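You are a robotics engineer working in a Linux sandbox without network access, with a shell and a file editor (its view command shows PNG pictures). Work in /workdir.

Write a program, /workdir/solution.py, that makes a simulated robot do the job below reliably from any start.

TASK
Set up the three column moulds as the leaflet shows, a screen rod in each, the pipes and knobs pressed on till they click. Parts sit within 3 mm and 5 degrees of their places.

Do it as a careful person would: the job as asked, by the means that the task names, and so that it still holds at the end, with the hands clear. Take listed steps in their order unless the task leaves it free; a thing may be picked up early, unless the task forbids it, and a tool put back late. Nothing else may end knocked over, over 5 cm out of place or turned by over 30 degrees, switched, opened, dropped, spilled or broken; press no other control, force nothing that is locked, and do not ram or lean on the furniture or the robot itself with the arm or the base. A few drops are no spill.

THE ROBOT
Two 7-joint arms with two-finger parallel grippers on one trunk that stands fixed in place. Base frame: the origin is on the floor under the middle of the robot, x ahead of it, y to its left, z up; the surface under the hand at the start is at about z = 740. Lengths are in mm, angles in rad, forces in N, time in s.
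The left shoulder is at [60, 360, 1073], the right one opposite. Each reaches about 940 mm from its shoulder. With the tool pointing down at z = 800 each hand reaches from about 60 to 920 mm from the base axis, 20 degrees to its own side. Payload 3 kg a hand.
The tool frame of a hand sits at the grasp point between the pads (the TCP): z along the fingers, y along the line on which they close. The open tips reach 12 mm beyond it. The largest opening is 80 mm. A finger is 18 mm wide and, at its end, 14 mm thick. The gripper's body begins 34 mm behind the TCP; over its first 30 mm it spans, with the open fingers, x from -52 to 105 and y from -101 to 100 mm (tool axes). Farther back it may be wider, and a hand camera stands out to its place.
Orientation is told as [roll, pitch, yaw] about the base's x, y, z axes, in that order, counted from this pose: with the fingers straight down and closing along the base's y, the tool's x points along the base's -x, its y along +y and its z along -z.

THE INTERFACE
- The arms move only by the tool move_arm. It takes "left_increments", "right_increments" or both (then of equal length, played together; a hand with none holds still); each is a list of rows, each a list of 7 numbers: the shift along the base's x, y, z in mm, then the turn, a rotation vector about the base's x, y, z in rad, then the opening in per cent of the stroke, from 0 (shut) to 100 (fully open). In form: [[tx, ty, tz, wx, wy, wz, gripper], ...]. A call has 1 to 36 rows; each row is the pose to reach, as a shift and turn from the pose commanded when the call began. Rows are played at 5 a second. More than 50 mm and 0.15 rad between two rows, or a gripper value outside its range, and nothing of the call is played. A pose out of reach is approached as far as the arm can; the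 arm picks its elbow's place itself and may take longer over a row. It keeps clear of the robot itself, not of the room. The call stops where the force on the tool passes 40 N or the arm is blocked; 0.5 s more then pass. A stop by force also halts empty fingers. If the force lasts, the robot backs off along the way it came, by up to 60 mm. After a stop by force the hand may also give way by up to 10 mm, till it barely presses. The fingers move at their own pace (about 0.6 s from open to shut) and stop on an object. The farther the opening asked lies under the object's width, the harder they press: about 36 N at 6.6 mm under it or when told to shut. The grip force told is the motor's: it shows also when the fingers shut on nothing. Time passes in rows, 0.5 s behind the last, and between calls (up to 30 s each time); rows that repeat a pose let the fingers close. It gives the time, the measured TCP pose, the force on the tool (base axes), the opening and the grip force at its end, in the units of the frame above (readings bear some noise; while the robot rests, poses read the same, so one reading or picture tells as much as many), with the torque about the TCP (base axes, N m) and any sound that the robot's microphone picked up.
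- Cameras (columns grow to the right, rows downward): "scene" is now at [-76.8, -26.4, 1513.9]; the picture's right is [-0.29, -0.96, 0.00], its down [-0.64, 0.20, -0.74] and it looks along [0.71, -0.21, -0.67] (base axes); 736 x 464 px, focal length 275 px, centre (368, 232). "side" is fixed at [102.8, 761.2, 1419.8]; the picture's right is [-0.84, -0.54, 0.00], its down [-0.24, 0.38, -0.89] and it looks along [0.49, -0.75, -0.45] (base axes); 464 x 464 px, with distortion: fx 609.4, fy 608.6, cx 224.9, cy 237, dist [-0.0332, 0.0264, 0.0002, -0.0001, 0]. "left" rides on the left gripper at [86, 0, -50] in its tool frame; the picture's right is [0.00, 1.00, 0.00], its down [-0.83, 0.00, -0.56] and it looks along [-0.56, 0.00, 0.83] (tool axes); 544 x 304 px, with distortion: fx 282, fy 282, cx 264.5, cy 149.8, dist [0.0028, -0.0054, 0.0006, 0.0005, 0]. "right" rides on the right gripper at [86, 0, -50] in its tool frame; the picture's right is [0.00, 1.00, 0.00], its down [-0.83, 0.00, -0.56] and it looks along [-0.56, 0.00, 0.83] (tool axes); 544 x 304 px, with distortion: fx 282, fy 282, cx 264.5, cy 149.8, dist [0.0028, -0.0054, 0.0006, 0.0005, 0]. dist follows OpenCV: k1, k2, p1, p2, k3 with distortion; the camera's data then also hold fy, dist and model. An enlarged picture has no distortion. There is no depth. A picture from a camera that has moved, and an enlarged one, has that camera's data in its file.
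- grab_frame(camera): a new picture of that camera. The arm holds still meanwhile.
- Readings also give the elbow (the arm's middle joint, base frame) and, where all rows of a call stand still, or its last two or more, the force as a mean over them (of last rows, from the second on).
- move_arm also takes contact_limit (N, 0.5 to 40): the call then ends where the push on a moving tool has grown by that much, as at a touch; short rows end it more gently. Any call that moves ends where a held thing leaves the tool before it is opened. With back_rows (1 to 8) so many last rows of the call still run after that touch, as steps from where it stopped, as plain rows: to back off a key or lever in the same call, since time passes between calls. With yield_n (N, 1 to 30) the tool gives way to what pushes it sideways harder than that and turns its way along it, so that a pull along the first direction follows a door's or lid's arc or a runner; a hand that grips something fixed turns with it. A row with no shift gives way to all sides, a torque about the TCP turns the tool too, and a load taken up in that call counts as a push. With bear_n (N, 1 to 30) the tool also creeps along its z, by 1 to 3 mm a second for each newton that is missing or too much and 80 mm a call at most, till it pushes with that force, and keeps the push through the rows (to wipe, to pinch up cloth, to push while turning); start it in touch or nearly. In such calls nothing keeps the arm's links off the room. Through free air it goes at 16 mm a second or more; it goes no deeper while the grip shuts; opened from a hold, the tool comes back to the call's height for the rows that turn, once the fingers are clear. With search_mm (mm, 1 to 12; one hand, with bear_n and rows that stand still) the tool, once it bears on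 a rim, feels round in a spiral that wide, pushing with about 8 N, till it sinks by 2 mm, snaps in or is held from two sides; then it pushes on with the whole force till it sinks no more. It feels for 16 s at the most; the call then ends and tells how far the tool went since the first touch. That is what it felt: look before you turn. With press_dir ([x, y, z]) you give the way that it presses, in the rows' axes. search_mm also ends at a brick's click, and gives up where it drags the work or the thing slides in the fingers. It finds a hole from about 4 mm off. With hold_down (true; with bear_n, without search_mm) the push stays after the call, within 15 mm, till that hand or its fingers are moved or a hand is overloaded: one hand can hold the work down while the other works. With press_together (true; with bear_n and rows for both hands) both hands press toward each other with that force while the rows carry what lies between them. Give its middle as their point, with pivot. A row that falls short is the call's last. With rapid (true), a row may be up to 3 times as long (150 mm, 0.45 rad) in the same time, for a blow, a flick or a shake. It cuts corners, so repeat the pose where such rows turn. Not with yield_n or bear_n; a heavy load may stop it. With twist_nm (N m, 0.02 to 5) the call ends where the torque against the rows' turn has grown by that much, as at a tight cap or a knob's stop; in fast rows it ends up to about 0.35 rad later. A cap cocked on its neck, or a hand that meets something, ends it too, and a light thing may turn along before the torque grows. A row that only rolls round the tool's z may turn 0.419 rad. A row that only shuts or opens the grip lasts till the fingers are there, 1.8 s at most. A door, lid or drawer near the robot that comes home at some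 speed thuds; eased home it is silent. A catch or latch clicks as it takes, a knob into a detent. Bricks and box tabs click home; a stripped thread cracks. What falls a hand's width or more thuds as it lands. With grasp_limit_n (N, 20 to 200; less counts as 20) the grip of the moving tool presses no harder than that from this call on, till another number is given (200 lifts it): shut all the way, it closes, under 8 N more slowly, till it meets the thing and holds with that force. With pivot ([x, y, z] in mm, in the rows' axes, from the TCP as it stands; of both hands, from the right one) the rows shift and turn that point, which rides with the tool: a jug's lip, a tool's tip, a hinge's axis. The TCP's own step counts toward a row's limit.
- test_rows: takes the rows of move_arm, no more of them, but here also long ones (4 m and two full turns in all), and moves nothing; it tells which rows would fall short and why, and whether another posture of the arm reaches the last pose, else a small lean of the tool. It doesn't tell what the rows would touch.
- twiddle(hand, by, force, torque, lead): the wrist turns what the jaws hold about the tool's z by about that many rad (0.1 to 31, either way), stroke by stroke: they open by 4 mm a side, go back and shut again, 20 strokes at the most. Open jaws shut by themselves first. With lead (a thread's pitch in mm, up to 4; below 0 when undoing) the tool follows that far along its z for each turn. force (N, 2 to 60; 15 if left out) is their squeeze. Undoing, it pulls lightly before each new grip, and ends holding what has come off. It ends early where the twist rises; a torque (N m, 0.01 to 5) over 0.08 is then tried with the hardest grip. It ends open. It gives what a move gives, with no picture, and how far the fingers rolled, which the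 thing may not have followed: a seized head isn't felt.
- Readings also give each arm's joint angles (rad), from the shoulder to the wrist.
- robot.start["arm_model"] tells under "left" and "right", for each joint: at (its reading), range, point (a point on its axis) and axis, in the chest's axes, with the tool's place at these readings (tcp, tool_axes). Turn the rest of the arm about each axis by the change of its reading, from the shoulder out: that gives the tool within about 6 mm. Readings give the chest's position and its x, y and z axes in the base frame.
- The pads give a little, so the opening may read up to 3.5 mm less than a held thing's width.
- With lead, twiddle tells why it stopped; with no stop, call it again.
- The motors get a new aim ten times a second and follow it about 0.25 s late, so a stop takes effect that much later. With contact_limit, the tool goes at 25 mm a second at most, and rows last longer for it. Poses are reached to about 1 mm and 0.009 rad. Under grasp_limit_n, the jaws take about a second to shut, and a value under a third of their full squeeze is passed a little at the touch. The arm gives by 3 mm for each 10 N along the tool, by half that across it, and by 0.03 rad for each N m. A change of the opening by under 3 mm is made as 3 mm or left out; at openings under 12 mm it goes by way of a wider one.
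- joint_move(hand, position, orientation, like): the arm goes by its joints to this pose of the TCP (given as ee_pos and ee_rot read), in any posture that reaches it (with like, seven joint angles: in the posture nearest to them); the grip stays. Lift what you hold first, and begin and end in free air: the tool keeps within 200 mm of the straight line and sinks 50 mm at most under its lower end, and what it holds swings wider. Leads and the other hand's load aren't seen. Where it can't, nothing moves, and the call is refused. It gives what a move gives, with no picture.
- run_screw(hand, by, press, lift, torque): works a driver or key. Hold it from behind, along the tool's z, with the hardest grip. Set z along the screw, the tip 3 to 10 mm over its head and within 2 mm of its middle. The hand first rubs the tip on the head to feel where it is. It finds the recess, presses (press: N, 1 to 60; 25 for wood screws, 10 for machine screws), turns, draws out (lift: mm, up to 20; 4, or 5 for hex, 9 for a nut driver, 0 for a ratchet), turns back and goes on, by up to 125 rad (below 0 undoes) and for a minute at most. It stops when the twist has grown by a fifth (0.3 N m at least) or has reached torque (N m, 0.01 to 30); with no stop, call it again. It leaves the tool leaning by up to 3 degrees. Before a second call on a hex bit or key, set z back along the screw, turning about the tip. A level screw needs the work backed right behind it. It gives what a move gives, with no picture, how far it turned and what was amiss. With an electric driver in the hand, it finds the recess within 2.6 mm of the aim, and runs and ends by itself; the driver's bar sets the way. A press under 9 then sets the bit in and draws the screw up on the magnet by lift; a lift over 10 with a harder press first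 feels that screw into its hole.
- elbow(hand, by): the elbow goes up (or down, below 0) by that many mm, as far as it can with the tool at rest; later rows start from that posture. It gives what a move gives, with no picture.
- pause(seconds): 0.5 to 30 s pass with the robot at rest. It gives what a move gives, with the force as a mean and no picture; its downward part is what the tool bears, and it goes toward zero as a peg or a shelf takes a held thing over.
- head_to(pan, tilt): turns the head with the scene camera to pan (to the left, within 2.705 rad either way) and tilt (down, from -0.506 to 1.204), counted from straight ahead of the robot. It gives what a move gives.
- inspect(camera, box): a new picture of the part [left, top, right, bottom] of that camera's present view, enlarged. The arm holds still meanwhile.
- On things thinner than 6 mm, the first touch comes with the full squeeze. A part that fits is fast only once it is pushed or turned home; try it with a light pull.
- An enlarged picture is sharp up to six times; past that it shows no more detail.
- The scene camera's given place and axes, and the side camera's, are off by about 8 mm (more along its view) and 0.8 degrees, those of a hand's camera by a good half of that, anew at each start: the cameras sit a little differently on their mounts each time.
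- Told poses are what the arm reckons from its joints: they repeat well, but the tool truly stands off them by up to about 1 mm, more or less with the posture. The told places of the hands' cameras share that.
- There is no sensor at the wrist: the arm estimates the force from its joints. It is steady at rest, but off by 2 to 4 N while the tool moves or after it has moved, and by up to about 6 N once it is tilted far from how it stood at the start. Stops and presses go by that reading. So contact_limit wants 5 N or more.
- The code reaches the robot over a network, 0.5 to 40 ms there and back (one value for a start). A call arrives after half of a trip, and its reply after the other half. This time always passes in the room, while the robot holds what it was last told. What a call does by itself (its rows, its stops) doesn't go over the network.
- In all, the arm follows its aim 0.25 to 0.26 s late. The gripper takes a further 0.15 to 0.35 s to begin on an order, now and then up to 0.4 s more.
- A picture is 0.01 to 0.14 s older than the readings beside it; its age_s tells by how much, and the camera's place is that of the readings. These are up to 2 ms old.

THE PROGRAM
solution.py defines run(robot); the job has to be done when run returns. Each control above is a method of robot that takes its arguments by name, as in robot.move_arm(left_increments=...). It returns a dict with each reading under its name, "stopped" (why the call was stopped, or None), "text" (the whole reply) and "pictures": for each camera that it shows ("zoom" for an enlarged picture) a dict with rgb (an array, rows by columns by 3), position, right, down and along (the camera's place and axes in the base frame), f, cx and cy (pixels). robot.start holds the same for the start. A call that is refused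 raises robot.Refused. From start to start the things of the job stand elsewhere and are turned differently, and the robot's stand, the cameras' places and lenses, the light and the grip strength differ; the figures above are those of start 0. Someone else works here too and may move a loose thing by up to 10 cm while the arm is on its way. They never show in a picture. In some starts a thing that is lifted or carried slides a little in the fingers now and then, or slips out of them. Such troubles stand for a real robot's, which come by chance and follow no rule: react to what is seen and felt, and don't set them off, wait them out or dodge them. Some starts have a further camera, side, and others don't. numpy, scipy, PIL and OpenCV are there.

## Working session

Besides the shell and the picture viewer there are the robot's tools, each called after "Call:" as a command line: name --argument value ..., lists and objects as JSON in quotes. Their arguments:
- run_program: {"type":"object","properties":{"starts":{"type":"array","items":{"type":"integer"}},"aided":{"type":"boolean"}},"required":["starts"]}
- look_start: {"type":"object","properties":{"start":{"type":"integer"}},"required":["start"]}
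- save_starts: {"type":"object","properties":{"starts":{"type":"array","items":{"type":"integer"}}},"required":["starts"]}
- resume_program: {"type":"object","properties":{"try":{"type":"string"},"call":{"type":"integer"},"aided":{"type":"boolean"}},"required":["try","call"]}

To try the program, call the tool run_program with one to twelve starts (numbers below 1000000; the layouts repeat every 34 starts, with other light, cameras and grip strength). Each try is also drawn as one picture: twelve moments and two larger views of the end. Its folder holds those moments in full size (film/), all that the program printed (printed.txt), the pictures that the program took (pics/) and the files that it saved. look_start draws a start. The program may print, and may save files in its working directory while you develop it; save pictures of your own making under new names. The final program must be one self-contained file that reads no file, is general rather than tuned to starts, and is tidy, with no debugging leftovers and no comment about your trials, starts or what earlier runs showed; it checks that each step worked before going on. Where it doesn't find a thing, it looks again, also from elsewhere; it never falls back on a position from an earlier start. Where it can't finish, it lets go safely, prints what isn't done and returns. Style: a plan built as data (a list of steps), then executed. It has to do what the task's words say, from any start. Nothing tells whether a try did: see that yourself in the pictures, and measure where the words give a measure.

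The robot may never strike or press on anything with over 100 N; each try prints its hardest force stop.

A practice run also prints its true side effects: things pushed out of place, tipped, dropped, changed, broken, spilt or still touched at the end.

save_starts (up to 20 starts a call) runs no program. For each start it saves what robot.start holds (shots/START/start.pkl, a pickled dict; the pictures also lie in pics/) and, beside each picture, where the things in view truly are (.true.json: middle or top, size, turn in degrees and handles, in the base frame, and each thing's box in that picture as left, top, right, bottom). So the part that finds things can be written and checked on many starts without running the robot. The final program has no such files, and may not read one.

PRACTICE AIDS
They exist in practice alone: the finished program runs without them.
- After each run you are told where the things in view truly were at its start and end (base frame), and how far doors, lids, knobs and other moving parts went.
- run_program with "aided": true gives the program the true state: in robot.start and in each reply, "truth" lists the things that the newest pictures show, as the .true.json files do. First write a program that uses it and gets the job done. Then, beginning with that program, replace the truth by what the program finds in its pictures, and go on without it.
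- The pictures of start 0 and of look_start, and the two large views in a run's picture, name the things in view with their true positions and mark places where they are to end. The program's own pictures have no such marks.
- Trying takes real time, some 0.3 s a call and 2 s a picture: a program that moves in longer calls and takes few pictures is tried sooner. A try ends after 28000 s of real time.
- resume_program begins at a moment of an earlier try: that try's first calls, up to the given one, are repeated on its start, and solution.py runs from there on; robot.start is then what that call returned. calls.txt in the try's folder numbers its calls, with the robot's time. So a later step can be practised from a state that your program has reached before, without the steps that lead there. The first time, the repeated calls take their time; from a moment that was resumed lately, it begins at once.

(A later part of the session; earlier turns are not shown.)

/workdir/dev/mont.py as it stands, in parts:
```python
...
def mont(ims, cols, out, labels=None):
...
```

```bash
cd /workdir; ls; ls dev runs shots; cat dev/explib.py; cat dev/geo.py; cat dev/cal3.py
```

```text
dev
lay.py
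pics
runs
shots
solution.py
start0
dev:
cal1.py
cal2.py
cal3.py
chk.py
env.py
exp1.py
exp2.py
exp3.py
exp4.py
exp5.py
explib.py
geo.py
he.pkl
mont.py
prof.py
stats1.py
x0.npy

runs:
002_start1
003_start0
004_start0
005_start0
006_start1
006_start10
006_start11
006_start14
006_start2
006_start3
006_start4
006_start6
007_start0
008_start0

shots:
0
1
10
11
12
13
14
15
16
17
18
19
2
3
4
5
6
7
8
9
import numpy as np, cv2, pickle
from scipy.spatial.transform import Rotation as Rot
R0 = np.diag([-1.0, 1.0, -1.0])
def rpy(v): return Rot.from_euler('xyz', v).as_matrix() @ R0
def ori(yaw=0, lean=0, az=0):
    """fingers lean by `lean` toward azimuth az"""
    ax = np.array([np.sin(az), -np.cos(az), 0])
    return Rot.from_rotvec(ax*lean).as_matrix() @ Rot.from_rotvec([0,0,yaw]).as_matrix() @ R0
class Arm:
    verbose = False
    def __init__(s, robot, side):
        s.robot, s.side = robot, side
        s.r = robot.start
        s.p = np.array(s.r[side+'_ee_pos']); s.R = rpy(s.r[side+'_ee_rot']); s.g = 100
        s.shots = []
    def pose(s): return np.array(s.r[s.side+'_ee_pos']), rpy(s.r[s.side+'_ee_rot'])
    def go(s, p=None, R=None, g=None, step=40, hold=0, **kw):
        p = s.p if p is None else np.array(p, float); R = s.R if R is None else R; g = s.g if g is None else g
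        d = p - s.p; w = Rot.from_matrix(R @ s.R.T).as_rotvec()
        n = max(1, int(np.ceil(max(np.linalg.norm(d)/step, np.linalg.norm(w)/0.13))))
        rows = [[*map(float, d*i/n), *map(float, w*i/n), g] for i in range(1, n+1)]
        rows += [rows[-1]]*hold
        s.r = s.robot.move_arm(**{s.side+'_increments': rows}, **kw)
        s.g = g
        q, Q = s.pose()
        e = np.linalg.norm(q-p)
        if s.verbose: print(s.side, 'go', p.round(1), 'at', q, 'rot', s.r[s.side+'_ee_rot'], 'F', s.r[s.side+'_force'], 'w', s.r[s.side+'_gripper_width'], s.r['stopped'], [l for l in s.r['text'].split('\n') if not l.startswith(('left','right','chest','head','t:','truth'))])
        if s.r['stopped'] or e > 4: s.p, s.R = q, Q
        else: s.p, s.R = p, R
        return s.r
    def cam(s):
        q, Q = s.pose()
        a = np.arctan2(0.5615, 0.8275)
        return q + Q @ [86,0,-51], Q @ np.array([[0,1,0],[-np.cos(a),0,-np.sin(a)],[-np.sin(a),0,np.cos(a)]]).T
    def zoom(s, X, size, tag=''):
        c, C = s.cam(); v = C.T @ (np.array(X,float)-c)
        u = 264.5+282*v[0]/v[2]; w = 149.8+282*v[1]/v[2]
        h = 282*size/2/np.linalg.norm(v); h = max(h, 25.4); hw = h*544/304
        u = np.clip(u, hw, 544-hw); w = np.clip(w, h, 304-h)
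        box = [max(0,int(u-hw)), max(0,int(w-h)), min(544,int(u+hw)), min(304,int(w+h))]
        r = s.robot.inspect(camera=s.side, box=box)
        s.shots.append(dict(tag=tag, pic=r['pictures']['zoom'], p=s.pose()[0], R=s.pose()[1], box=box, truth=r.get('truth')))
        return r
    def frame(s, tag=''):
        r = s.robot.grab_frame(camera=s.side)
        s.shots.append(dict(tag=tag, pic=r['pictures'][s.side], p=s.pose()[0], R=s.pose()[1], truth=r.get('truth')))
        return r
import pickle,numpy as np,cv2
from scipy.spatial.transform import Rotation as Rot
from scipy.optimize import least_squares
from scipy.ndimage import map_coordinates, gaussian_filter1d
np.set_printoptions(precision=3,suppress=True,linewidth=160)
class V:
    def __init__(s,shot):
        c=shot['pic']; s.shot=shot
        s.rgb=c['rgb']
        if 'dist' in c:
            K=np.array([[c['f'],0,c['cx']-.5],[0,c['f'],c['cy']-.5],[0,0,1]])
            s.rgb=cv2.undistort(s.rgb,K,c['dist'])
        s.im=s.rgb.astype(np.float32)
        s.f,s.c=c['f'],np.array([c['cx'],c['cy']])-.5
        s.p0=np.array(c['position']); s.C0=Rot.from_matrix(np.array([c['right'],c['down'],c['along']]).T).as_matrix()
    def pose(s,he): return s.p0+s.C0@he[:3], s.C0@Rot.from_rotvec(he[3:6]).as_matrix()
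    def proj(s,X,he):
        p,C=s.pose(he); v=(X-p)@C
        k=1+(he[6] if len(he)>6 else 0)
        return s.c+k*s.f*v[...,:2]/v[...,2:]
    def back(s,uv,z,he):
        p,C=s.pose(he); d=np.c_[(np.atleast_2d(uv)-s.c)/s.f,np.ones(len(np.atleast_2d(uv)))]@C.T
        return p+d*((z-p[2])/d[:,2])[:,None]
def edges(v,uv,n,w):
    t=np.arange(-w-2,w+2.01,0.5)
    P=uv[:,None]+t[None,:,None]*n[:,None]
    tn=n[:,::-1]*[1,-1]
    pr=sum(cv2.remap(v.im,(P[...,0]+k*tn[:,None,0]).astype(np.float32),(P[...,1]+k*tn[:,None,1]).astype(np.float32),cv2.INTER_LINEAR) for k in(-1,0,1))/3
    g=np.linalg.norm(gaussian_filter1d(pr,1.6,axis=1,order=1),axis=2)*2
    g[:,:4]=0;g[:,-4:]=0
    i=np.argmax(g*np.exp(-.5*(t/w)**2),axis=1); a=np.arange(len(i))
    for _ in range(3): i=np.clip(i+(g[a,i+1]>g[a,i])-(g[a,i-1]>g[a,i]).astype(int),1,len(t)-2)
    l,m,r=g[a,i-1],g[a,i],g[a,i+1]
    d=t[i]+0.25*(l-r)/np.minimum(l-2*m+r,-1e-6)
    h,wd=v.im.shape[:2]
    ok=(uv[:,0]>w+3)&(uv[:,0]<wd-w-3)&(uv[:,1]>w+3)&(uv[:,1]<h-w-3)&(l>0)&(r>0)&(m>1.5)
    return d,m,ok
def circ(c,r,n=48,a0=0,a1=2*np.pi):
    a=np.linspace(a0,a1,n,endpoint=False)
    return np.array(c)+r*np.c_[np.cos(a),np.sin(a),0*a]
def fit(views,model,x0,ws=(3,2,1,1),free=None,mm=True):
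    """model(x,v)->(he,[curves Nx3])"""
    x=np.array(x0,float); free=np.arange(len(x)) if free is None else np.array(free)
    for wmm in ws:
        obs=[]
        for v in views:
            he,cs=model(x,v)
            uv=[v.proj(c,he) for c in cs]
            n=np.vstack([np.gradient(u,axis=0) for u in uv])[:,::-1]*[1,-1]; n/=np.linalg.norm(n,axis=1,keepdims=True)+1e-9
            uv=np.vstack(uv)
            sc=v.f/np.median(np.linalg.norm(np.vstack(cs)-v.p0,axis=1))
            d,m,ok=edges(v,uv,n,max(2,wmm*sc))
            obs.append((uv+d[:,None]*n,n,ok,np.sqrt(np.minimum(m,8)/8)))
        def res(y):
            z=x.copy(); z[free]=y; out=[]
            for v,(q,n,ok,wt) in zip(views,obs):
                he,cs=model(z,v); out.append((((v.proj(np.vstack(cs),he)-q)*n).sum(1)*wt)[ok])
            return np.concatenate(out)
        r=least_squares(res,x[free],loss='cauchy',f_scale=max(0.4,wmm*0.5),x_scale='jac',max_nfev=20)
        x[free]=r.x

    return x,obs
def draw(v,he,cs,obs=None,k=1):
    im=cv2.resize(v.rgb,None,fx=k,fy=k,interpolation=cv2.INTER_CUBIC)
    for c in cs:
        for u in v.proj(c,he):
            if abs(u).max()<3000: cv2.circle(im,tuple(np.int32(((u+.5)*k-.5)*16)),8,(0,255,255),-1,cv2.LINE_AA,4)
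    return im
import sys; sys.path.insert(0,'dev')
from geo import *; from mont import mont
def model(x,v):
    he=x[:7]; cx,cy,yaw,z,pitch,rs,hl,hw,sx,sy,sz,sr=x[7:]
    R=Rot.from_rotvec([0,0,yaw]).as_matrix()
    cs=[circ([0,k*pitch,z],rs) for k in(-1,0,1)]
    cs+=[circ([a*sx,b*sy,z+1.7],sr,16) for a in(-1,1) for b in(-1,1)]
    t=np.linspace(-.9,.9,50)
    cs+=[np.c_[0*t+a*hw,t*hl,0*t+z] for a in(-1,1)]
    t=np.linspace(-.9,.9,16)
    cs+=[np.c_[t*hw,0*t+a*hl,0*t+z] for a in(-1,1)]
    return he,[c@R.T+[cx,cy,0] for c in cs]
HE={}
for s in (1,2,3,4,6,10,11,14):
    S=pickle.load(open(f'runs/006_start{s}/shots.pkl','rb'))
    Vs=[V(q) for q in S if q['tag']=='cal']
    x0=[0,0,0,0,0,0,0, 824.3,-310,0,758,80,15.5,145,38,28,135,759,3.75]
    x,obs=fit(Vs,model,x0,ws=(10,8,6,4),free=[0,1,2,7,8,9])
    x,obs=fit(Vs,model,x,ws=(3,2,1,.7,.5),free=[0,1,2,3,4,5,7,8,9,10])
    print(s,x[:3],x[3:6]*1e3,x[7:11])
    x2,obs=fit(Vs,model,x,ws=(.7,.5),free=[0,1,2,3,4,5,6,7,8,9,10])
    print('  f free',x2[:3],x2[3:7]*1e3,x2[7:11])
    print('  per view',[(fit([v],model,x,ws=(.7,.5),free=[7,8])[0]-x)[7:9].round(2).tolist() for v in Vs])
    HE[s]=x
pickle.dump(HE,open('dev/he.pkl','wb'))
```

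```bash
cd /workdir; cat dev/exp5.py; cat dev/exp4.py; cat dev/mont.py; cat lay.py; cat shots/0/*true.json 2>/dev/null | head -50; ls shots/0 shots/0/pics
```

```text
def run(robot):
    Arm.verbose=True
    A = Arm(robot,'right'); L = Arm(robot,'left')
    def fine(p,R,n=3):
        for i in range(n):
            q,Q=A.pose()
            A.go(A.p+(np.array(p)-q), R@Q.T@A.R, hold=1)
    def tr(r,name):
        r=A.frame('truth'); print('   truth',[(t['name'],t['centre'],t['tilt']) for t in r['truth'] if t['centre'][0]>780 and -280<t['centre'][1]<-200] if isinstance(r['truth'],list) else r['truth'])
    S=np.array([824.3,-230.0])
    def job(name,xy,z,yaw,w,zlift,zpre,zseat,lim,look,size,yaw2=0.8):
        print('==',name)
        g=(w+16)/0.8
        A.go([*xy,zlift],ori(yaw),g=g); A.go([*xy,z+60],hold=1); A.zoom([*xy,z-look],size,name+' pre')
        A.go([*xy,z],hold=1); A.frame(name+' open')
        A.go(g=0,hold=3); print(A.r['right_gripper_force'])
        A.go([*xy,zlift],hold=1); A.frame(name+' held'); A.zoom(A.p-[0,0,look],size,name+' held')
        A.go([*S,zlift],ori(yaw2)); A.go([*S,zpre+25],hold=1); A.frame(name+' over'); A.zoom(A.p-[0,0,look+15],size+30,name+' over')
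        A.go([*S,zpre],hold=1); fine([*S,zpre],ori(yaw2))
        A.go([*S,zseat-4],step=4,contact_limit=8)
        A.go()
        if lim:
            A.go(A.p-[0,0,22],step=1.5,contact_limit=lim)
            A.go()
        A.go(g=g,hold=2)
        A.go([*S,zlift],hold=1); tr(A.r,name)
    A.g=0
    A.go([*S,906],step=4,contact_limit=8); A.go(g=25,hold=2); A.go([*S,1000],hold=1); tr(0,0); A.zoom([*S,900],80,'rod placed')
    job('lid',[641,-611],762,0,56,970,950,894,0,10,70)
    job('knob',[598,-280],754,0,23,980,942,930,36,3,50)
    A.go([600,-450,1050],ori(0))
    L.go([640,150,1050],ori(-1.7)); L.go([700,100,1000],ori(-3.5))
    az=np.arctan2(38-360,885-60); d=np.array([np.cos(az),np.sin(az),0]); R=ori(az-np.pi,0.63,az); P=np.array([885,38,761])-8*d
    L.go(P-60*d+[0,0,150],R,hold=1); print(L.r['left_joint angles'])
    L.go(P-20*d+[0,0,60],R,hold=1); print(L.r['left_joint angles']); L.frame('far')
    L.go(P,R,hold=2,step=10,contact_limit=10); print(L.r['left_joint angles'],L.r['left_elbow']); L.frame('far')
    robot.inspect(camera='side',box=[0,180,280,460]); robot.inspect(camera='scene',box=[190,160,350,260])
    L.go(g=0,hold=3); L.go(P+[0,0,40]-10*d,R,step=10,hold=1); L.frame('far')
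    L.go(P+[0,0,2]+4*d,R,step=10,hold=2); print(L.r['left_joint angles'])
    L.go(P+[0,0,2]+10*d,R,step=10,hold=2); print(L.r['left_joint angles'])
    pickle.dump(A.shots+L.shots, open('shots.pkl','wb'))
def run(robot):
    Arm.verbose=True
    A = Arm(robot,'right'); L = Arm(robot,'left')
    L.go([480,300,1100])
    def fine(p,R,n=3):
        for i in range(n):
            q,Q=A.pose()
            A.go(A.p+(np.array(p)-q), R@Q.T@A.R, hold=1)
    def tr(r,name):
        r=A.frame('truth'); print('   truth',[(t['name'],t['centre'],t['tilt']) for t in r['truth'] if t['centre'][0]>780 and -280<t['centre'][1]<-200] if isinstance(r['truth'],list) else r['truth'])
    S=np.array([824.3,-230.0])
    def job(name,xy,z,yaw,w,zlift,zpre,zseat,lim,look,size,yaw2=0.8):
        print('==',name)
        g=(w+16)/0.8
        A.go([*xy,zlift],ori(yaw),g=g); A.go([*xy,z+60],hold=1); A.zoom([*xy,z-look],size,name+' pre')
        A.go([*xy,z],hold=1); A.frame(name+' open')
        A.go(g=0,hold=3); print(A.r['right_gripper_force'])
        A.go([*xy,zlift],hold=1); A.frame(name+' held'); A.zoom(A.p-[0,0,look],size,name+' held')
        A.go([*S,zlift],ori(yaw2)); A.go([*S,zpre+25],hold=1); A.frame(name+' over'); A.zoom(A.p-[0,0,look+15],size+30,name+' over')
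        A.go([*S,zpre],hold=1); fine([*S,zpre],ori(yaw2))
        A.go([*S,zseat-4],step=2,contact_limit=8)
        A.go()
        if lim:
            A.go(A.p-[0,0,22],step=1.5,contact_limit=lim)
            A.go()
        A.go(g=g,hold=2)
        A.go([*S,zlift],hold=1); tr(A.r,name)
    job('bung',[619,35],774.5,-1.3,44,930,795,783.5,0,15,70)
    job('pipe',[641,-87],838,0,50,990,874,868,36,95,80)
    job('rod',[631,-514],866,0,6,1030,1010,909,0,120,70)
    job('lid',[641,-611],762,0,56,970,950,894,0,10,70)
    job('knob',[598,-280],754,0,23,980,942,930,36,3,50)
    pickle.dump(A.shots+L.shots, open('shots.pkl','wb'))
import pickle,sys,numpy as np,cv2
from PIL import Image
def mont(ims, cols, out, labels=None):
    h=max(i.shape[0] for i in ims); w=max(i.shape[1] for i in ims)
    rows=(len(ims)+cols-1)//cols
    M=np.zeros((rows*h,cols*w,3),np.uint8)
    for k,i in enumerate(ims):
        i=np.ascontiguousarray(i).copy()
        if labels: cv2.putText(i,str(labels[k]),(4,14),0,0.5,(255,255,0),1)
        M[k//cols*h:k//cols*h+i.shape[0],k%cols*w:k%cols*w+i.shape[1]]=i
    Image.fromarray(M).save(out)
import json,glob,pickle,sys
import numpy as np
for s in range(34):
    fs=glob.glob(f'shots/{s}/pics/*.true.json')
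    if not fs: continue
    th={}
    for f in fs:
        for t in json.load(open(f))['things']:
            th[(t['name'],tuple(t['centre']))]=t
    d=pickle.load(open(f'shots/{s}/start.pkl','rb'))
    print(s, list(d['pictures']), d['left_ee_pos'], d['right_ee_pos'], d['head pan, tilt'], d['pictures']['scene']['position'], d['pictures']['scene']['f'], d['pictures']['right']['f'], d['chest position'])
    by={}
    for (n,c),t in th.items(): by.setdefault(n,[]).append(t)
    out=''
    for n,l in sorted(by.items()):
        out+=' '+n.split()[-1]+' '+' '.join('(%d,%d)'%tuple(t['centre'][:2]) for t in sorted(l,key=lambda t:t['centre']))+(' y%d'%l[0]['yaw'] if 'yoke' in n else '')+(' %s z%s'%(l[0]['size'],l[0]['foot_top_z']) if s<0 else '')
    print('   ',out)
    sz={n:(tuple(l[0]['size']),tuple(l[0]['foot_top_z'])) for n,l in by.items()}
    if s==0 or any(sz[n]!=sz0.get(n) for n in sz): print('   ',{n:v for n,v in sz.items() if s==0 or v!=sz0.get(n)})
    if s==0: sz0=sz
shots/0:
pics
start.pkl

shots/0/pics:
000_left.json
000_left.png
000_left.true.json
000_right.json
000_right.png
000_right.true.json
000_scene.json
000_scene.png
000_scene.true.json
000_side.json
000_side.png
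000_side.true.json
```

View /workdir/start0/pics/000_scene.png

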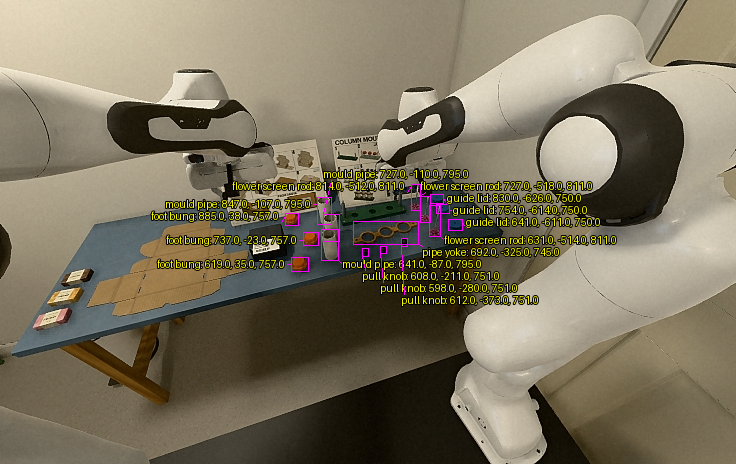

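```bash
cd /workdir; python lay.py; python - <<'E'
import pickle,sys,cv2
sys.path.insert(0,'dev')
from mont import mont
S=pickle.load(open('runs/006_start1/shots.pkl','rb'))
ims=[cv2.rotate(S[i]['pic']['rgb'],cv2.ROTATE_180) for i in (0,1,2,11)]
S=pickle.load(open('runs/006_start6/shots.pkl','rb'))
ims+=[cv2.rotate(S[i]['pic']['rgb'],cv2.ROTATE_180) for i in (0,1,2,11)]
mont(ims,2,'pics/m.png')
print(S[0]['truth'][:3]); print(S[0]['pic'].keys())
E
cat runs/008_start0/printed.txt | head -60
```

```text
0 ['scene', 'right', 'left', 'side'] [593.9, 123.1, 1104.2] [531.1, -328.7, 1044.3] [-0.295, 0.738] [ -76.8  -26.4 1513.9] 275.1 282.0 [-0.0, -0.0, 1072.9]
     rod (631,-514) (727,-518) (814,-512) bung (619,35) (737,-23) (885,38) lid (641,-611) (754,-614) (830,-626) pipe (641,-87) (727,-110) (847,-107) yoke (692,-325) y-85 knob (598,-280) (608,-211) (612,-373)
    {'foot bung': ((56.0, 56.0, 34.0), (740.0, 774.0)), 'flower screen rod': ((43.0, 43.0, 142.0), (740.0, 882.0)), 'guide lid': ((56.0, 56.0, 20.0), (740.0, 760.0)), 'pipe yoke': ((282.0, 64.0, 10.0), (740.0, 750.0)), 'mould pipe': ((50.0, 49.0, 110.0), (740.0, 850.0)), 'pull knob': ((23.0, 23.0, 22.0), (740.0, 762.0))}
1 ['scene', 'right', 'left', 'side'] [408.2, 44.4, 1077.3] [584.0, -353.8, 1125.3] [-0.246, 0.738] [ -75.7  -22.1 1513.8] 326.4 282.0 [0.1, 0.0, 1073.0]
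     rod (612,-464) (745,-499) (834,-482) bung (652,20) (734,3) (884,32) lid (657,-616) (748,-595) (838,-606) pipe (609,-144) (735,-116) (849,-65) yoke (706,-311) y-84 knob (593,-253) (612,-328) (623,-397)
2 ['scene', 'right', 'left', 'side'] [522.9, 96.1, 1124.3] [420.8, -297.1, 1094.1] [-0.225, 0.721] [ -74.4  -20.5 1515.5] 324.0 282.0 [0.1, 0.0, 1073.0]
     rod (650,-484) (706,-553) (829,-488) bung (643,-3) (733,26) (839,-3) lid (644,-663) (744,-631) (823,-586) pipe (611,-170) (754,-95) (861,-137) yoke (733,-341) y-88 knob (586,-373) (612,-284) (702,-169)
3 ['scene', 'right', 'left', 'side'] [663.0, 180.0, 1133.3] [454.9, -289.0, 1100.3] [-0.328, 0.757] [ -78.6  -29.1 1512.2] 342.5 282.0 [-0.1, 0.0, 1073.1]
     rod (635,-460) (639,-537) (807,-536) bung (621,18) (731,-13) (859,-7) lid (637,-656) (726,-616) (825,-623) pipe (627,-83) (737,-108) (840,-121) yoke (736,-308) y-89 knob (591,-214) (639,-369) (670,-193)
4 ['scene', 'right', 'left', 'side'] [578.7, 145.7, 1112.0] [530.0, -443.4, 1038.7] [-0.471, 0.62] [ -78.2  -43.7 1525. ] 315.0 282.0 [-0.1, 0.1, 1072.8]
     rod (604,-423) (693,-505) (796,-563) bung (635,13) (727,18) (857,-8) lid (622,-602) (746,-648) (854,-637) pipe (644,-88) (758,-119) (835,-88) yoke (703,-314) y-80 knob (598,-370) (598,-311) (603,-244)
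5 ['scene', 'right', 'left', 'side'] [406.2, 60.7, 1077.7] [444.2, -307.9, 1051.7] [-0.319, 0.719] [ -76.6  -28.9 1515.6] 353.6 282.0 [-0.0, 0.2, 1073.1]
     rod (656,-547) (753,-513) (849,-498) bung (657,-25) (735,16) (833,-8) lid (606,-636) (732,-618) (838,-613) pipe (667,-106) (758,-94) (849,-103) yoke (700,-328) y-91 knob (597,-341) (622,-205) (623,-263)
6 ['scene', 'right', 'left', 'side'] [634.5, 111.7, 1050.0] [492.4, -416.5, 1052.1] [-0.25, 0.73] [ -75.3  -22.6 1514.6] 337.9 282.0 [0.1, -0.0, 1073.1]
     rod (637,-464) (737,-536) (815,-489) bung (614,10) (745,3) (866,-14) lid (634,-588) (659,-673) (814,-651) pipe (650,-75) (727,-111) (860,-113) yoke (714,-339) y-87 knob (602,-347) (630,-293) (643,-233)
7 ['scene', 'right', 'left', 'side'] [406.1, 58.0, 1063.9] [471.4, -284.8, 1074.8] [-0.182, 0.747] [ -74.8  -16.4 1513. ] 348.1 282.0 [0.1, 0.1, 1072.9]
     rod (648,-446) (707,-532) (840,-506) bung (620,40) (711,-26) (833,-24) lid (659,-621) (755,-655) (865,-595) pipe (627,-155) (716,-100) (809,-107) yoke (741,-308) y-92 knob (591,-231) (618,-318) (659,-390)
8 ['scene', 'right', 'left', 'side'] [407.0, 53.3, 1064.7] [550.1, -371.1, 1032.4] [-0.253, 0.735] [ -75.5  -22.9 1514.2] 381.9 282.0 [-0.0, -0.0, 1072.9]
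     rod (607,-445) (697,-518) (786,-487) bung (631,-1) (712,24) (825,-9) lid (629,-612) (735,-628) (821,-585) pipe (654,-118) (735,-88) (840,-118) yoke (695,-316) y-95 knob (600,-179) (608,-308) (616,-357)
9 ['scene', 'right', 'left', 'side'] [545.6, 111.4, 1106.6] [238.1, -611.1, 1066.6] [-0.23, 0.744] [ -75.5  -20.7 1513.4] 328.5 282.0 [0.0, -0.0, 1073.1]
     rod (625,-507) (708,-518) (794,-520) bung (627,11) (744,-12) (836,18) lid (642,-613) (727,-610) (824,-603) pipe (649,-72) (745,-106) (816,-122) yoke (724,-318) y-83 knob (588,-334) (595,-235) (641,-221)
10 ['scene', 'right', 'left', 'side'] [516.9, 146.5, 1063.5] [450.3, -328.5, 1035.7] [-0.225, 0.726] [ -74.5  -20.6 1515. ] 291.6 282.0 [0.0, -0.1, 1073.3]
     rod (611,-507) (640,-438) (756,-501) bung (630,16) (724,-31) (868,18) lid (655,-600) (752,-692) (833,-630) pipe (612,-98) (735,-109) (869,-63) yoke (723,-308) y-89 knob (589,-265) (622,-329) (645,-233)
11 ['scene', 'right', 'left', 'side'] [406.1, 58.9, 1073.3] [237.4, -611.9, 1026.6] [-0.278, 0.723] [ -75.7  -25.2 1515.2] 293.6 282.0 [-0.1, 0.2, 1073.1]
     rod (612,-456) (716,-515) (846,-482) bung (636,33) (738,-11) (869,-6) lid (654,-614) (731,-635) (817,-659) pipe (595,-133) (670,-107) (882,-104) yoke (739,-312) y-80 knob (609,-233) (645,-363) (653,-240)
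12 ['scene', 'right', 'left', 'side'] [569.3, 125.5, 1038.0] [473.7, -274.0, 1025.6] [-0.218, 0.726] [ -74.4  -19.9 1514.9] 361.7 282.0 [0.1, -0.1, 1073.0]
     rod (608,-476) (759,-531) (826,-532) bung (618,-22) (757,13) (836,17) lid (651,-609) (745,-634) (834,-654) pipe (602,-158) (704,-82) (813,-71) yoke (726,-325) y-101 knob (593,-422) (596,-229) (605,-349)
13 ['scene', 'right', 'left', 'side'] [408.5, 40.1, 1050.9] [533.0, -394.5, 1026.1] [-0.201, 0.737] [ -74.6  -18.2 1514.1] 331.6 282.0 [-0.1, -0.1, 1073.1]
     rod (611,-457) (717,-493) (808,-490) bung (607,0) (689,22) (831,-8) lid (641,-665) (755,-588) (832,-656) pipe (624,-147) (749,-115) (828,-124) yoke (712,-313) y-89 knob (604,-342) (610,-295) (685,-134)
14 ['scene', 'right', 'left', 'side'] [500.8, 128.1, 1098.9] [561.6, -360.7, 1033.8] [-0.524, 0.792] [ -87.5  -44.2 1509. ] 300.2 282.0 [-0.1, -0.1, 1072.9]
     rod (634,-522) (735,-520) (820,-483) bung (604,-1) (714,-24) (869,22) lid (615,-607) (735,-603) (824,-630) pipe (601,-150) (692,-127) (840,-114) yoke (703,-337) y-101 knob (582,-314) (595,-437) (611,-229)
15 ['scene', 'right', 'left', 'side'] [685.9, 106.5, 1103.9] [515.6, -408.3, 1128.7] [-0.349, 0.77] [ -79.8  -30.7 1511.1] 350.3 282.0 [0.1, -0.1, 1072.9]
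     rod (643,-505) (734,-492) (809,-511) bung (613,1) (743,-6) (840,18) lid (634,-591) (724,-646) (829,-623) pipe (618,-190) (718,-119) (869,-90) yoke (742,-312) y-90 knob (589,-266) (595,-314) (646,-261)
16 ['scene', 'right', 'left', 'side'] [685.8, 126.6, 1063.6] [444.0, -371.7, 1043.4] [-0.236, 0.738] [ -75.3  -21.3 1513.9] 301.8 282.0 [-0.1, 0.1, 1073.1]
     rod (626,-460) (689,-527) (857,-520) bung (655,12) (736,25) (874,-1) lid (637,-630) (747,-600) (852,-611) pipe (621,-72) (712,-103) (804,-105) yoke (740,-321) y-84 knob (594,-335) (598,-263) (663,-329)
17 ['scene', 'right', 'left', 'side'] [408.5, 40.9, 1058.2] [472.6, -307.4, 1094.3] [-0.215, 0.73] [ -74.6  -19.5 1514.6] 276.7 282.0 [-0.2, -0.0, 1072.9]
     rod (618,-471) (708,-523) (862,-514) bung (603,-22) (734,-11) (815,20) lid (747,-693) (753,-592) (855,-623) pipe (622,-136) (725,-96) (813,-128) yoke (705,-333) y-87 knob (601,-322) (611,-394) (615,-234)
18 ['scene', 'right', 'left', 'side'] [593.6, 147.8, 1043.5] [500.6, -401.2, 1118.2] [-0.328, 0.75] [ -78.4  -29.3 1512.6] 279.6 282.0 [-0.0, 0.2, 1072.9]
     rod (665,-487) (756,-514) (881,-563) bung (605,15) (693,2) (797,-10) lid (607,-611) (700,-617) (807,-597) pipe (598,-139) (703,-100) (879,-117) yoke (740,-295) y-83 knob (621,-199) (624,-246) (641,-415)
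19 ['scene', 'right', 'left', 'side'] [670.7, 123.6, 1054.3] [517.9, -327.9, 1025.9] [-0.375, 0.686] [ -76.9  -34.3 1518.6] 276.7 282.0 [0.0, -0.1, 1073.1]
     rod (624,-449) (750,-525) (841,-511) bung (617,26) (716,10) (861,11) lid (641,-595) (730,-609) (837,-658) pipe (619,-141) (701,-113) (773,-80) yoke (702,-338) y-90 knob (592,-221) (608,-350) (621,-262)
[{'name': 'foot bung', 'centre': [614.0, 10.0, 757.0], 'size': [56.0, 56.0, 34.0], 'yaw': -59.0, 'tilt': 0, 'foot_top_z': [740.0, 774.0]}, {'name': 'flower screen rod', 'centre': [637.0, -464.0, 811.0], 'size': [43.0, 43.0, 142.0], 'yaw': -85.0, 'tilt': 0, 'foot_top_z': [740.0, 882.0]}, {'name': 'guide lid', 'centre': [659.0, -673.0, 750.0], 'size': [56.0, 56.0, 20.0], 'yaw': -91.0, 'tilt': 0, 'foot_top_z': [740.0, 760.0]}]
dict_keys(['position', 'right', 'down', 'along', 'f', 'cx', 'cy', 'fy', 'dist', 'model', 'age_s', 'rgb'])
right go [ 824.3 -230.   906. ] at [ 824.4 -230.   907.6] rot [-0.002, 0.004, 0.799] F [0.4, 0.0, 4.7] w 5.2 None []
right go [ 824.3 -230.   906. ] at [ 824.4 -230.1  905.5] rot [-0.002, 0.004, 0.799] F [1.3, -1.0, 1.3] w 20.4 None []
right go [ 824.3 -230.  1000. ] at [ 824.2 -229.9 1000.7] rot [0.004, 0.002, 0.799] F [1.2, 0.3, -0.1] w 20.4 None []
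   truth [('foot bung', [825.0, -230.0, 765.0], 0), ('flower screen rod', [824.0, -230.0, 853.0], 0), ('mould pipe', [825.0, -230.0, 825.0], 0)]
== lid
right go [ 641. -611.  970.] at [ 642.5 -610.   969.8] rot [0.005, -0.005, 0.0] F [-0.7, -1.0, -0.4] w 71.4 None []
right go [ 641. -611.  822.] at [ 641.5 -611.1  821.8] rot [0.007, -0.005, 0.0] F [0.3, 0.1, 0.1] w 71.4 None []
right go [ 641. -611.  762.] at [ 641.1 -611.3  761.5] rot [0.007, -0.005, -0.002] F [1.6, 0.4, 0.7] w 71.4 None []
right go [ 641. -611.  762.] at [ 641.  -611.2  761.4] rot [0.007, -0.005, 0.0] F [1.6, 0.0, 0.4] w 55.1 None []
35.7
right go [ 641. -611.  970.] at [ 640.6 -610.9  969.9] rot [0.005, -0.005, -0.002] F [2.0, -0.2, 1.5] w 55.1 None []
right go [ 824.3 -230.   970. ] at [ 824.3 -230.1  969.7] rot [0.002, -0.003, 0.8] F [1.5, -0.4, -0.6] w 55.1 None []
right go [ 824.3 -230.   975. ] at [ 823.9 -230.1  974.8] rot [0.003, -0.003, 0.798] F [1.2, 0.2, -1.1] w 55.1 None []
right go [ 824.3 -230.   950. ] at [ 823.9 -230.1  949.3] rot [0.003, -0.003, 0.798] F [0.6, 0.5, 0.7] w 55.1 None []
right go [ 824.7 -229.9  950.7] at [ 824.8 -230.3  949.8] rot [0.004, -0.003, 0.806] F [-0.6, -0.2, 0.8] w 55.1 None []
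right go [ 824.2 -229.6  950.9] at [ 824.1 -230.3  950.2] rot [-0.002, 0.003, 0.798] F [0.0, -0.1, 1.2] w 55.1 None []
right go [ 824.4 -229.3  950.7] at [ 824.2 -229.2  950. ] rot [0.0, 0.003, 0.798] F [-0.1, -0.6, 0.5] w 55.1 None []
right go [ 824.3 -230.   890. ] at [ 824.3 -229.9  893.4] rot [0.002, -0.002, 0.799] F [1.2, -0.3, 7.2] w 55.1 None []
right go [ 824.3 -230.   890. ] at [ 824.4 -229.9  893.4] rot [0.003, -0.002, 0.799] F [1.3, -0.4, 7.5] w 55.1 None []
right go [ 824.3 -230.   890. ] at [ 824.3 -230.1  893.5] rot [0.003, -0.002, 0.799] F [1.8, -1.2, 1.2] w 72.2 None []
right go [ 824.3 -230.   970. ] at [ 824.1 -230.4  969.5] rot [0.002, -0.002, 0.799] F [1.2, -0.4, -0.1] w 72.2 None []
   truth [('foot bung', [825.0, -230.0, 765.0], 0), ('flower screen rod', [824.0, -230.0, 853.0], 0), ('guide lid', [824.0, -230.0, 882.0], 0), ('mould pipe', [825.0, -230.0, 825.0], 0)]
== knob
right go [ 598. -280.  980.] at [ 597.9 -280.   979.6] rot [0.005, -0.005, -0.003] F [1.7, 1.5, 1.6] w 39.2 None []
right go [ 598. -280.  814.] at [ 598.4 -280.5  813.4] rot [0.004, 0.0, 0.0] F [-0.9, -0.2, 0.3] w 39.2 None []
right go [ 598. -280.  754.] at [ 597.7 -280.1  754. ] rot [0.004, 0.0, 0.001] F [0.5, -0.5, 0.8] w 39.2 None []
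right go [ 598. -280.  754.] at [ 597.7 -280.   753.6] rot [0.004, 0.0, 0.001] F [0.2, -0.8, 1.1] w 21.8 None []
36.6
right go [ 598. -280.  980.] at [ 598.2 -280.2  979.6] rot [0.004, -0.003, 0.0] F [-0.3, 0.2, -0.4] w 21.8 None []
right go [ 824.3 -230.   980. ] at [ 824.7 -230.3  979. ] rot [0.006, -0.003, 0.801] F [0.7, -0.9, 0.0] w 21.8 None []
right go [ 824.3 -230.   967. ] at [ 824.6 -230.9  966.6] rot [0.006, -0.004, 0.799] F [1.1, 0.5, -0.1] w 21.8 None []
right go [ 824.3 -230.   942. ] at [ 824.3 -230.1  941.3] rot [0.006, -0.004, 0.799] F [0.4, -0.3, 0.5] w 21.8 None []
right go [ 824.3 -229.9  942.7] at [ 824.6 -229.8  943.3] rot [0.002, 0.003, 0.799] F [0.5, 0.5, 0.7] w 21.8 None []
right go [ 824.  -230.1  941.4] at [ 824.5 -230.1  940.9] rot [-0.007, 0.0, 0.808] F [-0.1, 0.1, 0.0] w 21.8 None []
right go [ 823.8 -230.   942.5] at [ 823.3 -229.9  941.7] rot [0.005, -0.003, 0.8] F [0.2, -0.1, 1.5] w 21.8 None []
right go [ 824.3 -230.   926. ] at [ 824.5 -230.1  926.5] rot [0.003, -0.003, 0.8] F [1.5, 1.2, 1.9] w 21.8 None []
right go [ 824.3 -230.   926. ] at [ 824.4 -230.   926.4] rot [0.005, -0.003, 0.8] F [1.5, 1.1, 2.6] w 21.8 None []
right go [ 824.3 -230.   904. ] at [ 826.6 -229.2  923.5] rot [-0.004, -0.018, 0.799] F [-0.6, -0.6, 29.2] w 21.8 None ['heard: snap']
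right go [ 826.6 -229.2  923.5] at [ 826.7 -229.5  923.5] rot [-0.003, -0.019, 0.799] F [-0.6, 0.0, 29.4] w 21.8 None []
right go [ 826.6 -229.2  923.5] at [ 827.5 -229.8  924. ] rot [-0.003, -0.019, 0.799] F [1.4, -0.5, 0.8] w 38.9 None []
right go [ 824.3 -230.   980. ] at [ 821.5 -231.3  960.3] rot [0.0, -0.008, 0.799] F [0.6, -0.7, 1.5] w 38.9 None []
   truth [('foot bung', [825.0, -230.0, 765.0], 0), ('flower screen rod', [826.0, -230.0, 853.0], 0), ('guide lid', [825.0, -230.0, 882.0], 0), ('mould pipe', [825.0, -230.0, 825.0], 0), ('pull knob', [826.0, -230.0, 923.0], 0)]
right go [ 600. -450. 1050.] at [ 599.8 -449.7 1049.9] rot [0.007, -0.002, -0.004] F [0.8, -0.5, 1.0] w 38.9 None []
left go [ 640.  150. 1050.] at [ 640.   149.8 1049.8] rot [-0.005, 0.0, -1.703] F [0.9, 0.8, -0.9] w 79.9 None []
left go [ 700.  100. 1000.] at [ 699.9  100.1 1000.5] rot [0.003, -0.002, 2.782] F [1.2, 1.0, -0.7] w 79.9 None []
left go [821.7  62.7 911. ] at [821.1  62.8 910.7] rot [0.004, 0.627, 2.772] F [-1.1, 2.8, -2.0] w 79.9 None []
[0.255, 0.826, 0.126, 1.496, -0.269, 0.204, -2.958]
left go [858.9  48.2 821. ] at [858.5  48.6 821. ] rot [0.004, 0.628, 2.772] F [-2.1, 1.8, -2.4] w 79.9 None []
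[0.272, 1.152, 0.127, 1.141, -0.286, 0.234, -2.967]
left go [877.5  40.9 761. ] at [862.   47.1 808.9] rot [0.002, 0.627, 2.772] F [-0.1, 1.8, -1.7] w 79.9 stopped in row 3 (left hand): the force on the tool changed by as much as was asked; the commanded pose now lies on the row's line, as far along as the tool got ["stopped in row 3 (left hand): the force on the tool changed by as much as was asked; the commanded pose now lies on the row's line, as far along as the tool got"]
[0.274, 1.197, 0.131, 1.086, -0.29, 0.244, -2.971] [369.0, 262.0, 1112.1]
left go [862.   47.1 808.9] at [862.8  46.9 809. ] rot [0.002, 0.632, 2.772] F [0.2, 1.9, -2.3] w 0.0 None []
left go [868.2  44.5 801. ] at [868.6  44.1 800.7] rot [0.002, 0.63, 2.771] F [-0.9, 1.3, -0.6] w 0.0 None []
left go [881.3  39.5 763. ] at [887.8  35.  793.1] rot [0.0, 0.656, 2.768] F [-1.5, 2.1, -2.3] w 8.1 stopped in row 7 (left hand): the force on the tool passed its limit at 42 N (the readings are from after the stop); the commanded pose is now the measured one ['stops so far: 1, the hardest at 42 N', 'stopped in row 7 (left hand): the force on the tool passed its limit at 42 N (the readings are from after the stop); the commanded pose is now the measured one']
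[0.295, 1.429, 0.168, 0.709, -0.279, 0.36, -3.023]
left go [886.9  37.3 763. ] at [892.7  36.4 789.8] rot [0.0, 0.658, 2.77] F [-5.8, 3.6, 29.2] w 0.0 None ['stops so far: 1, the hardest at 42 N']
[0.347, 1.531, 0.065, 0.52, -0.087, 0.435, -3.119]
```

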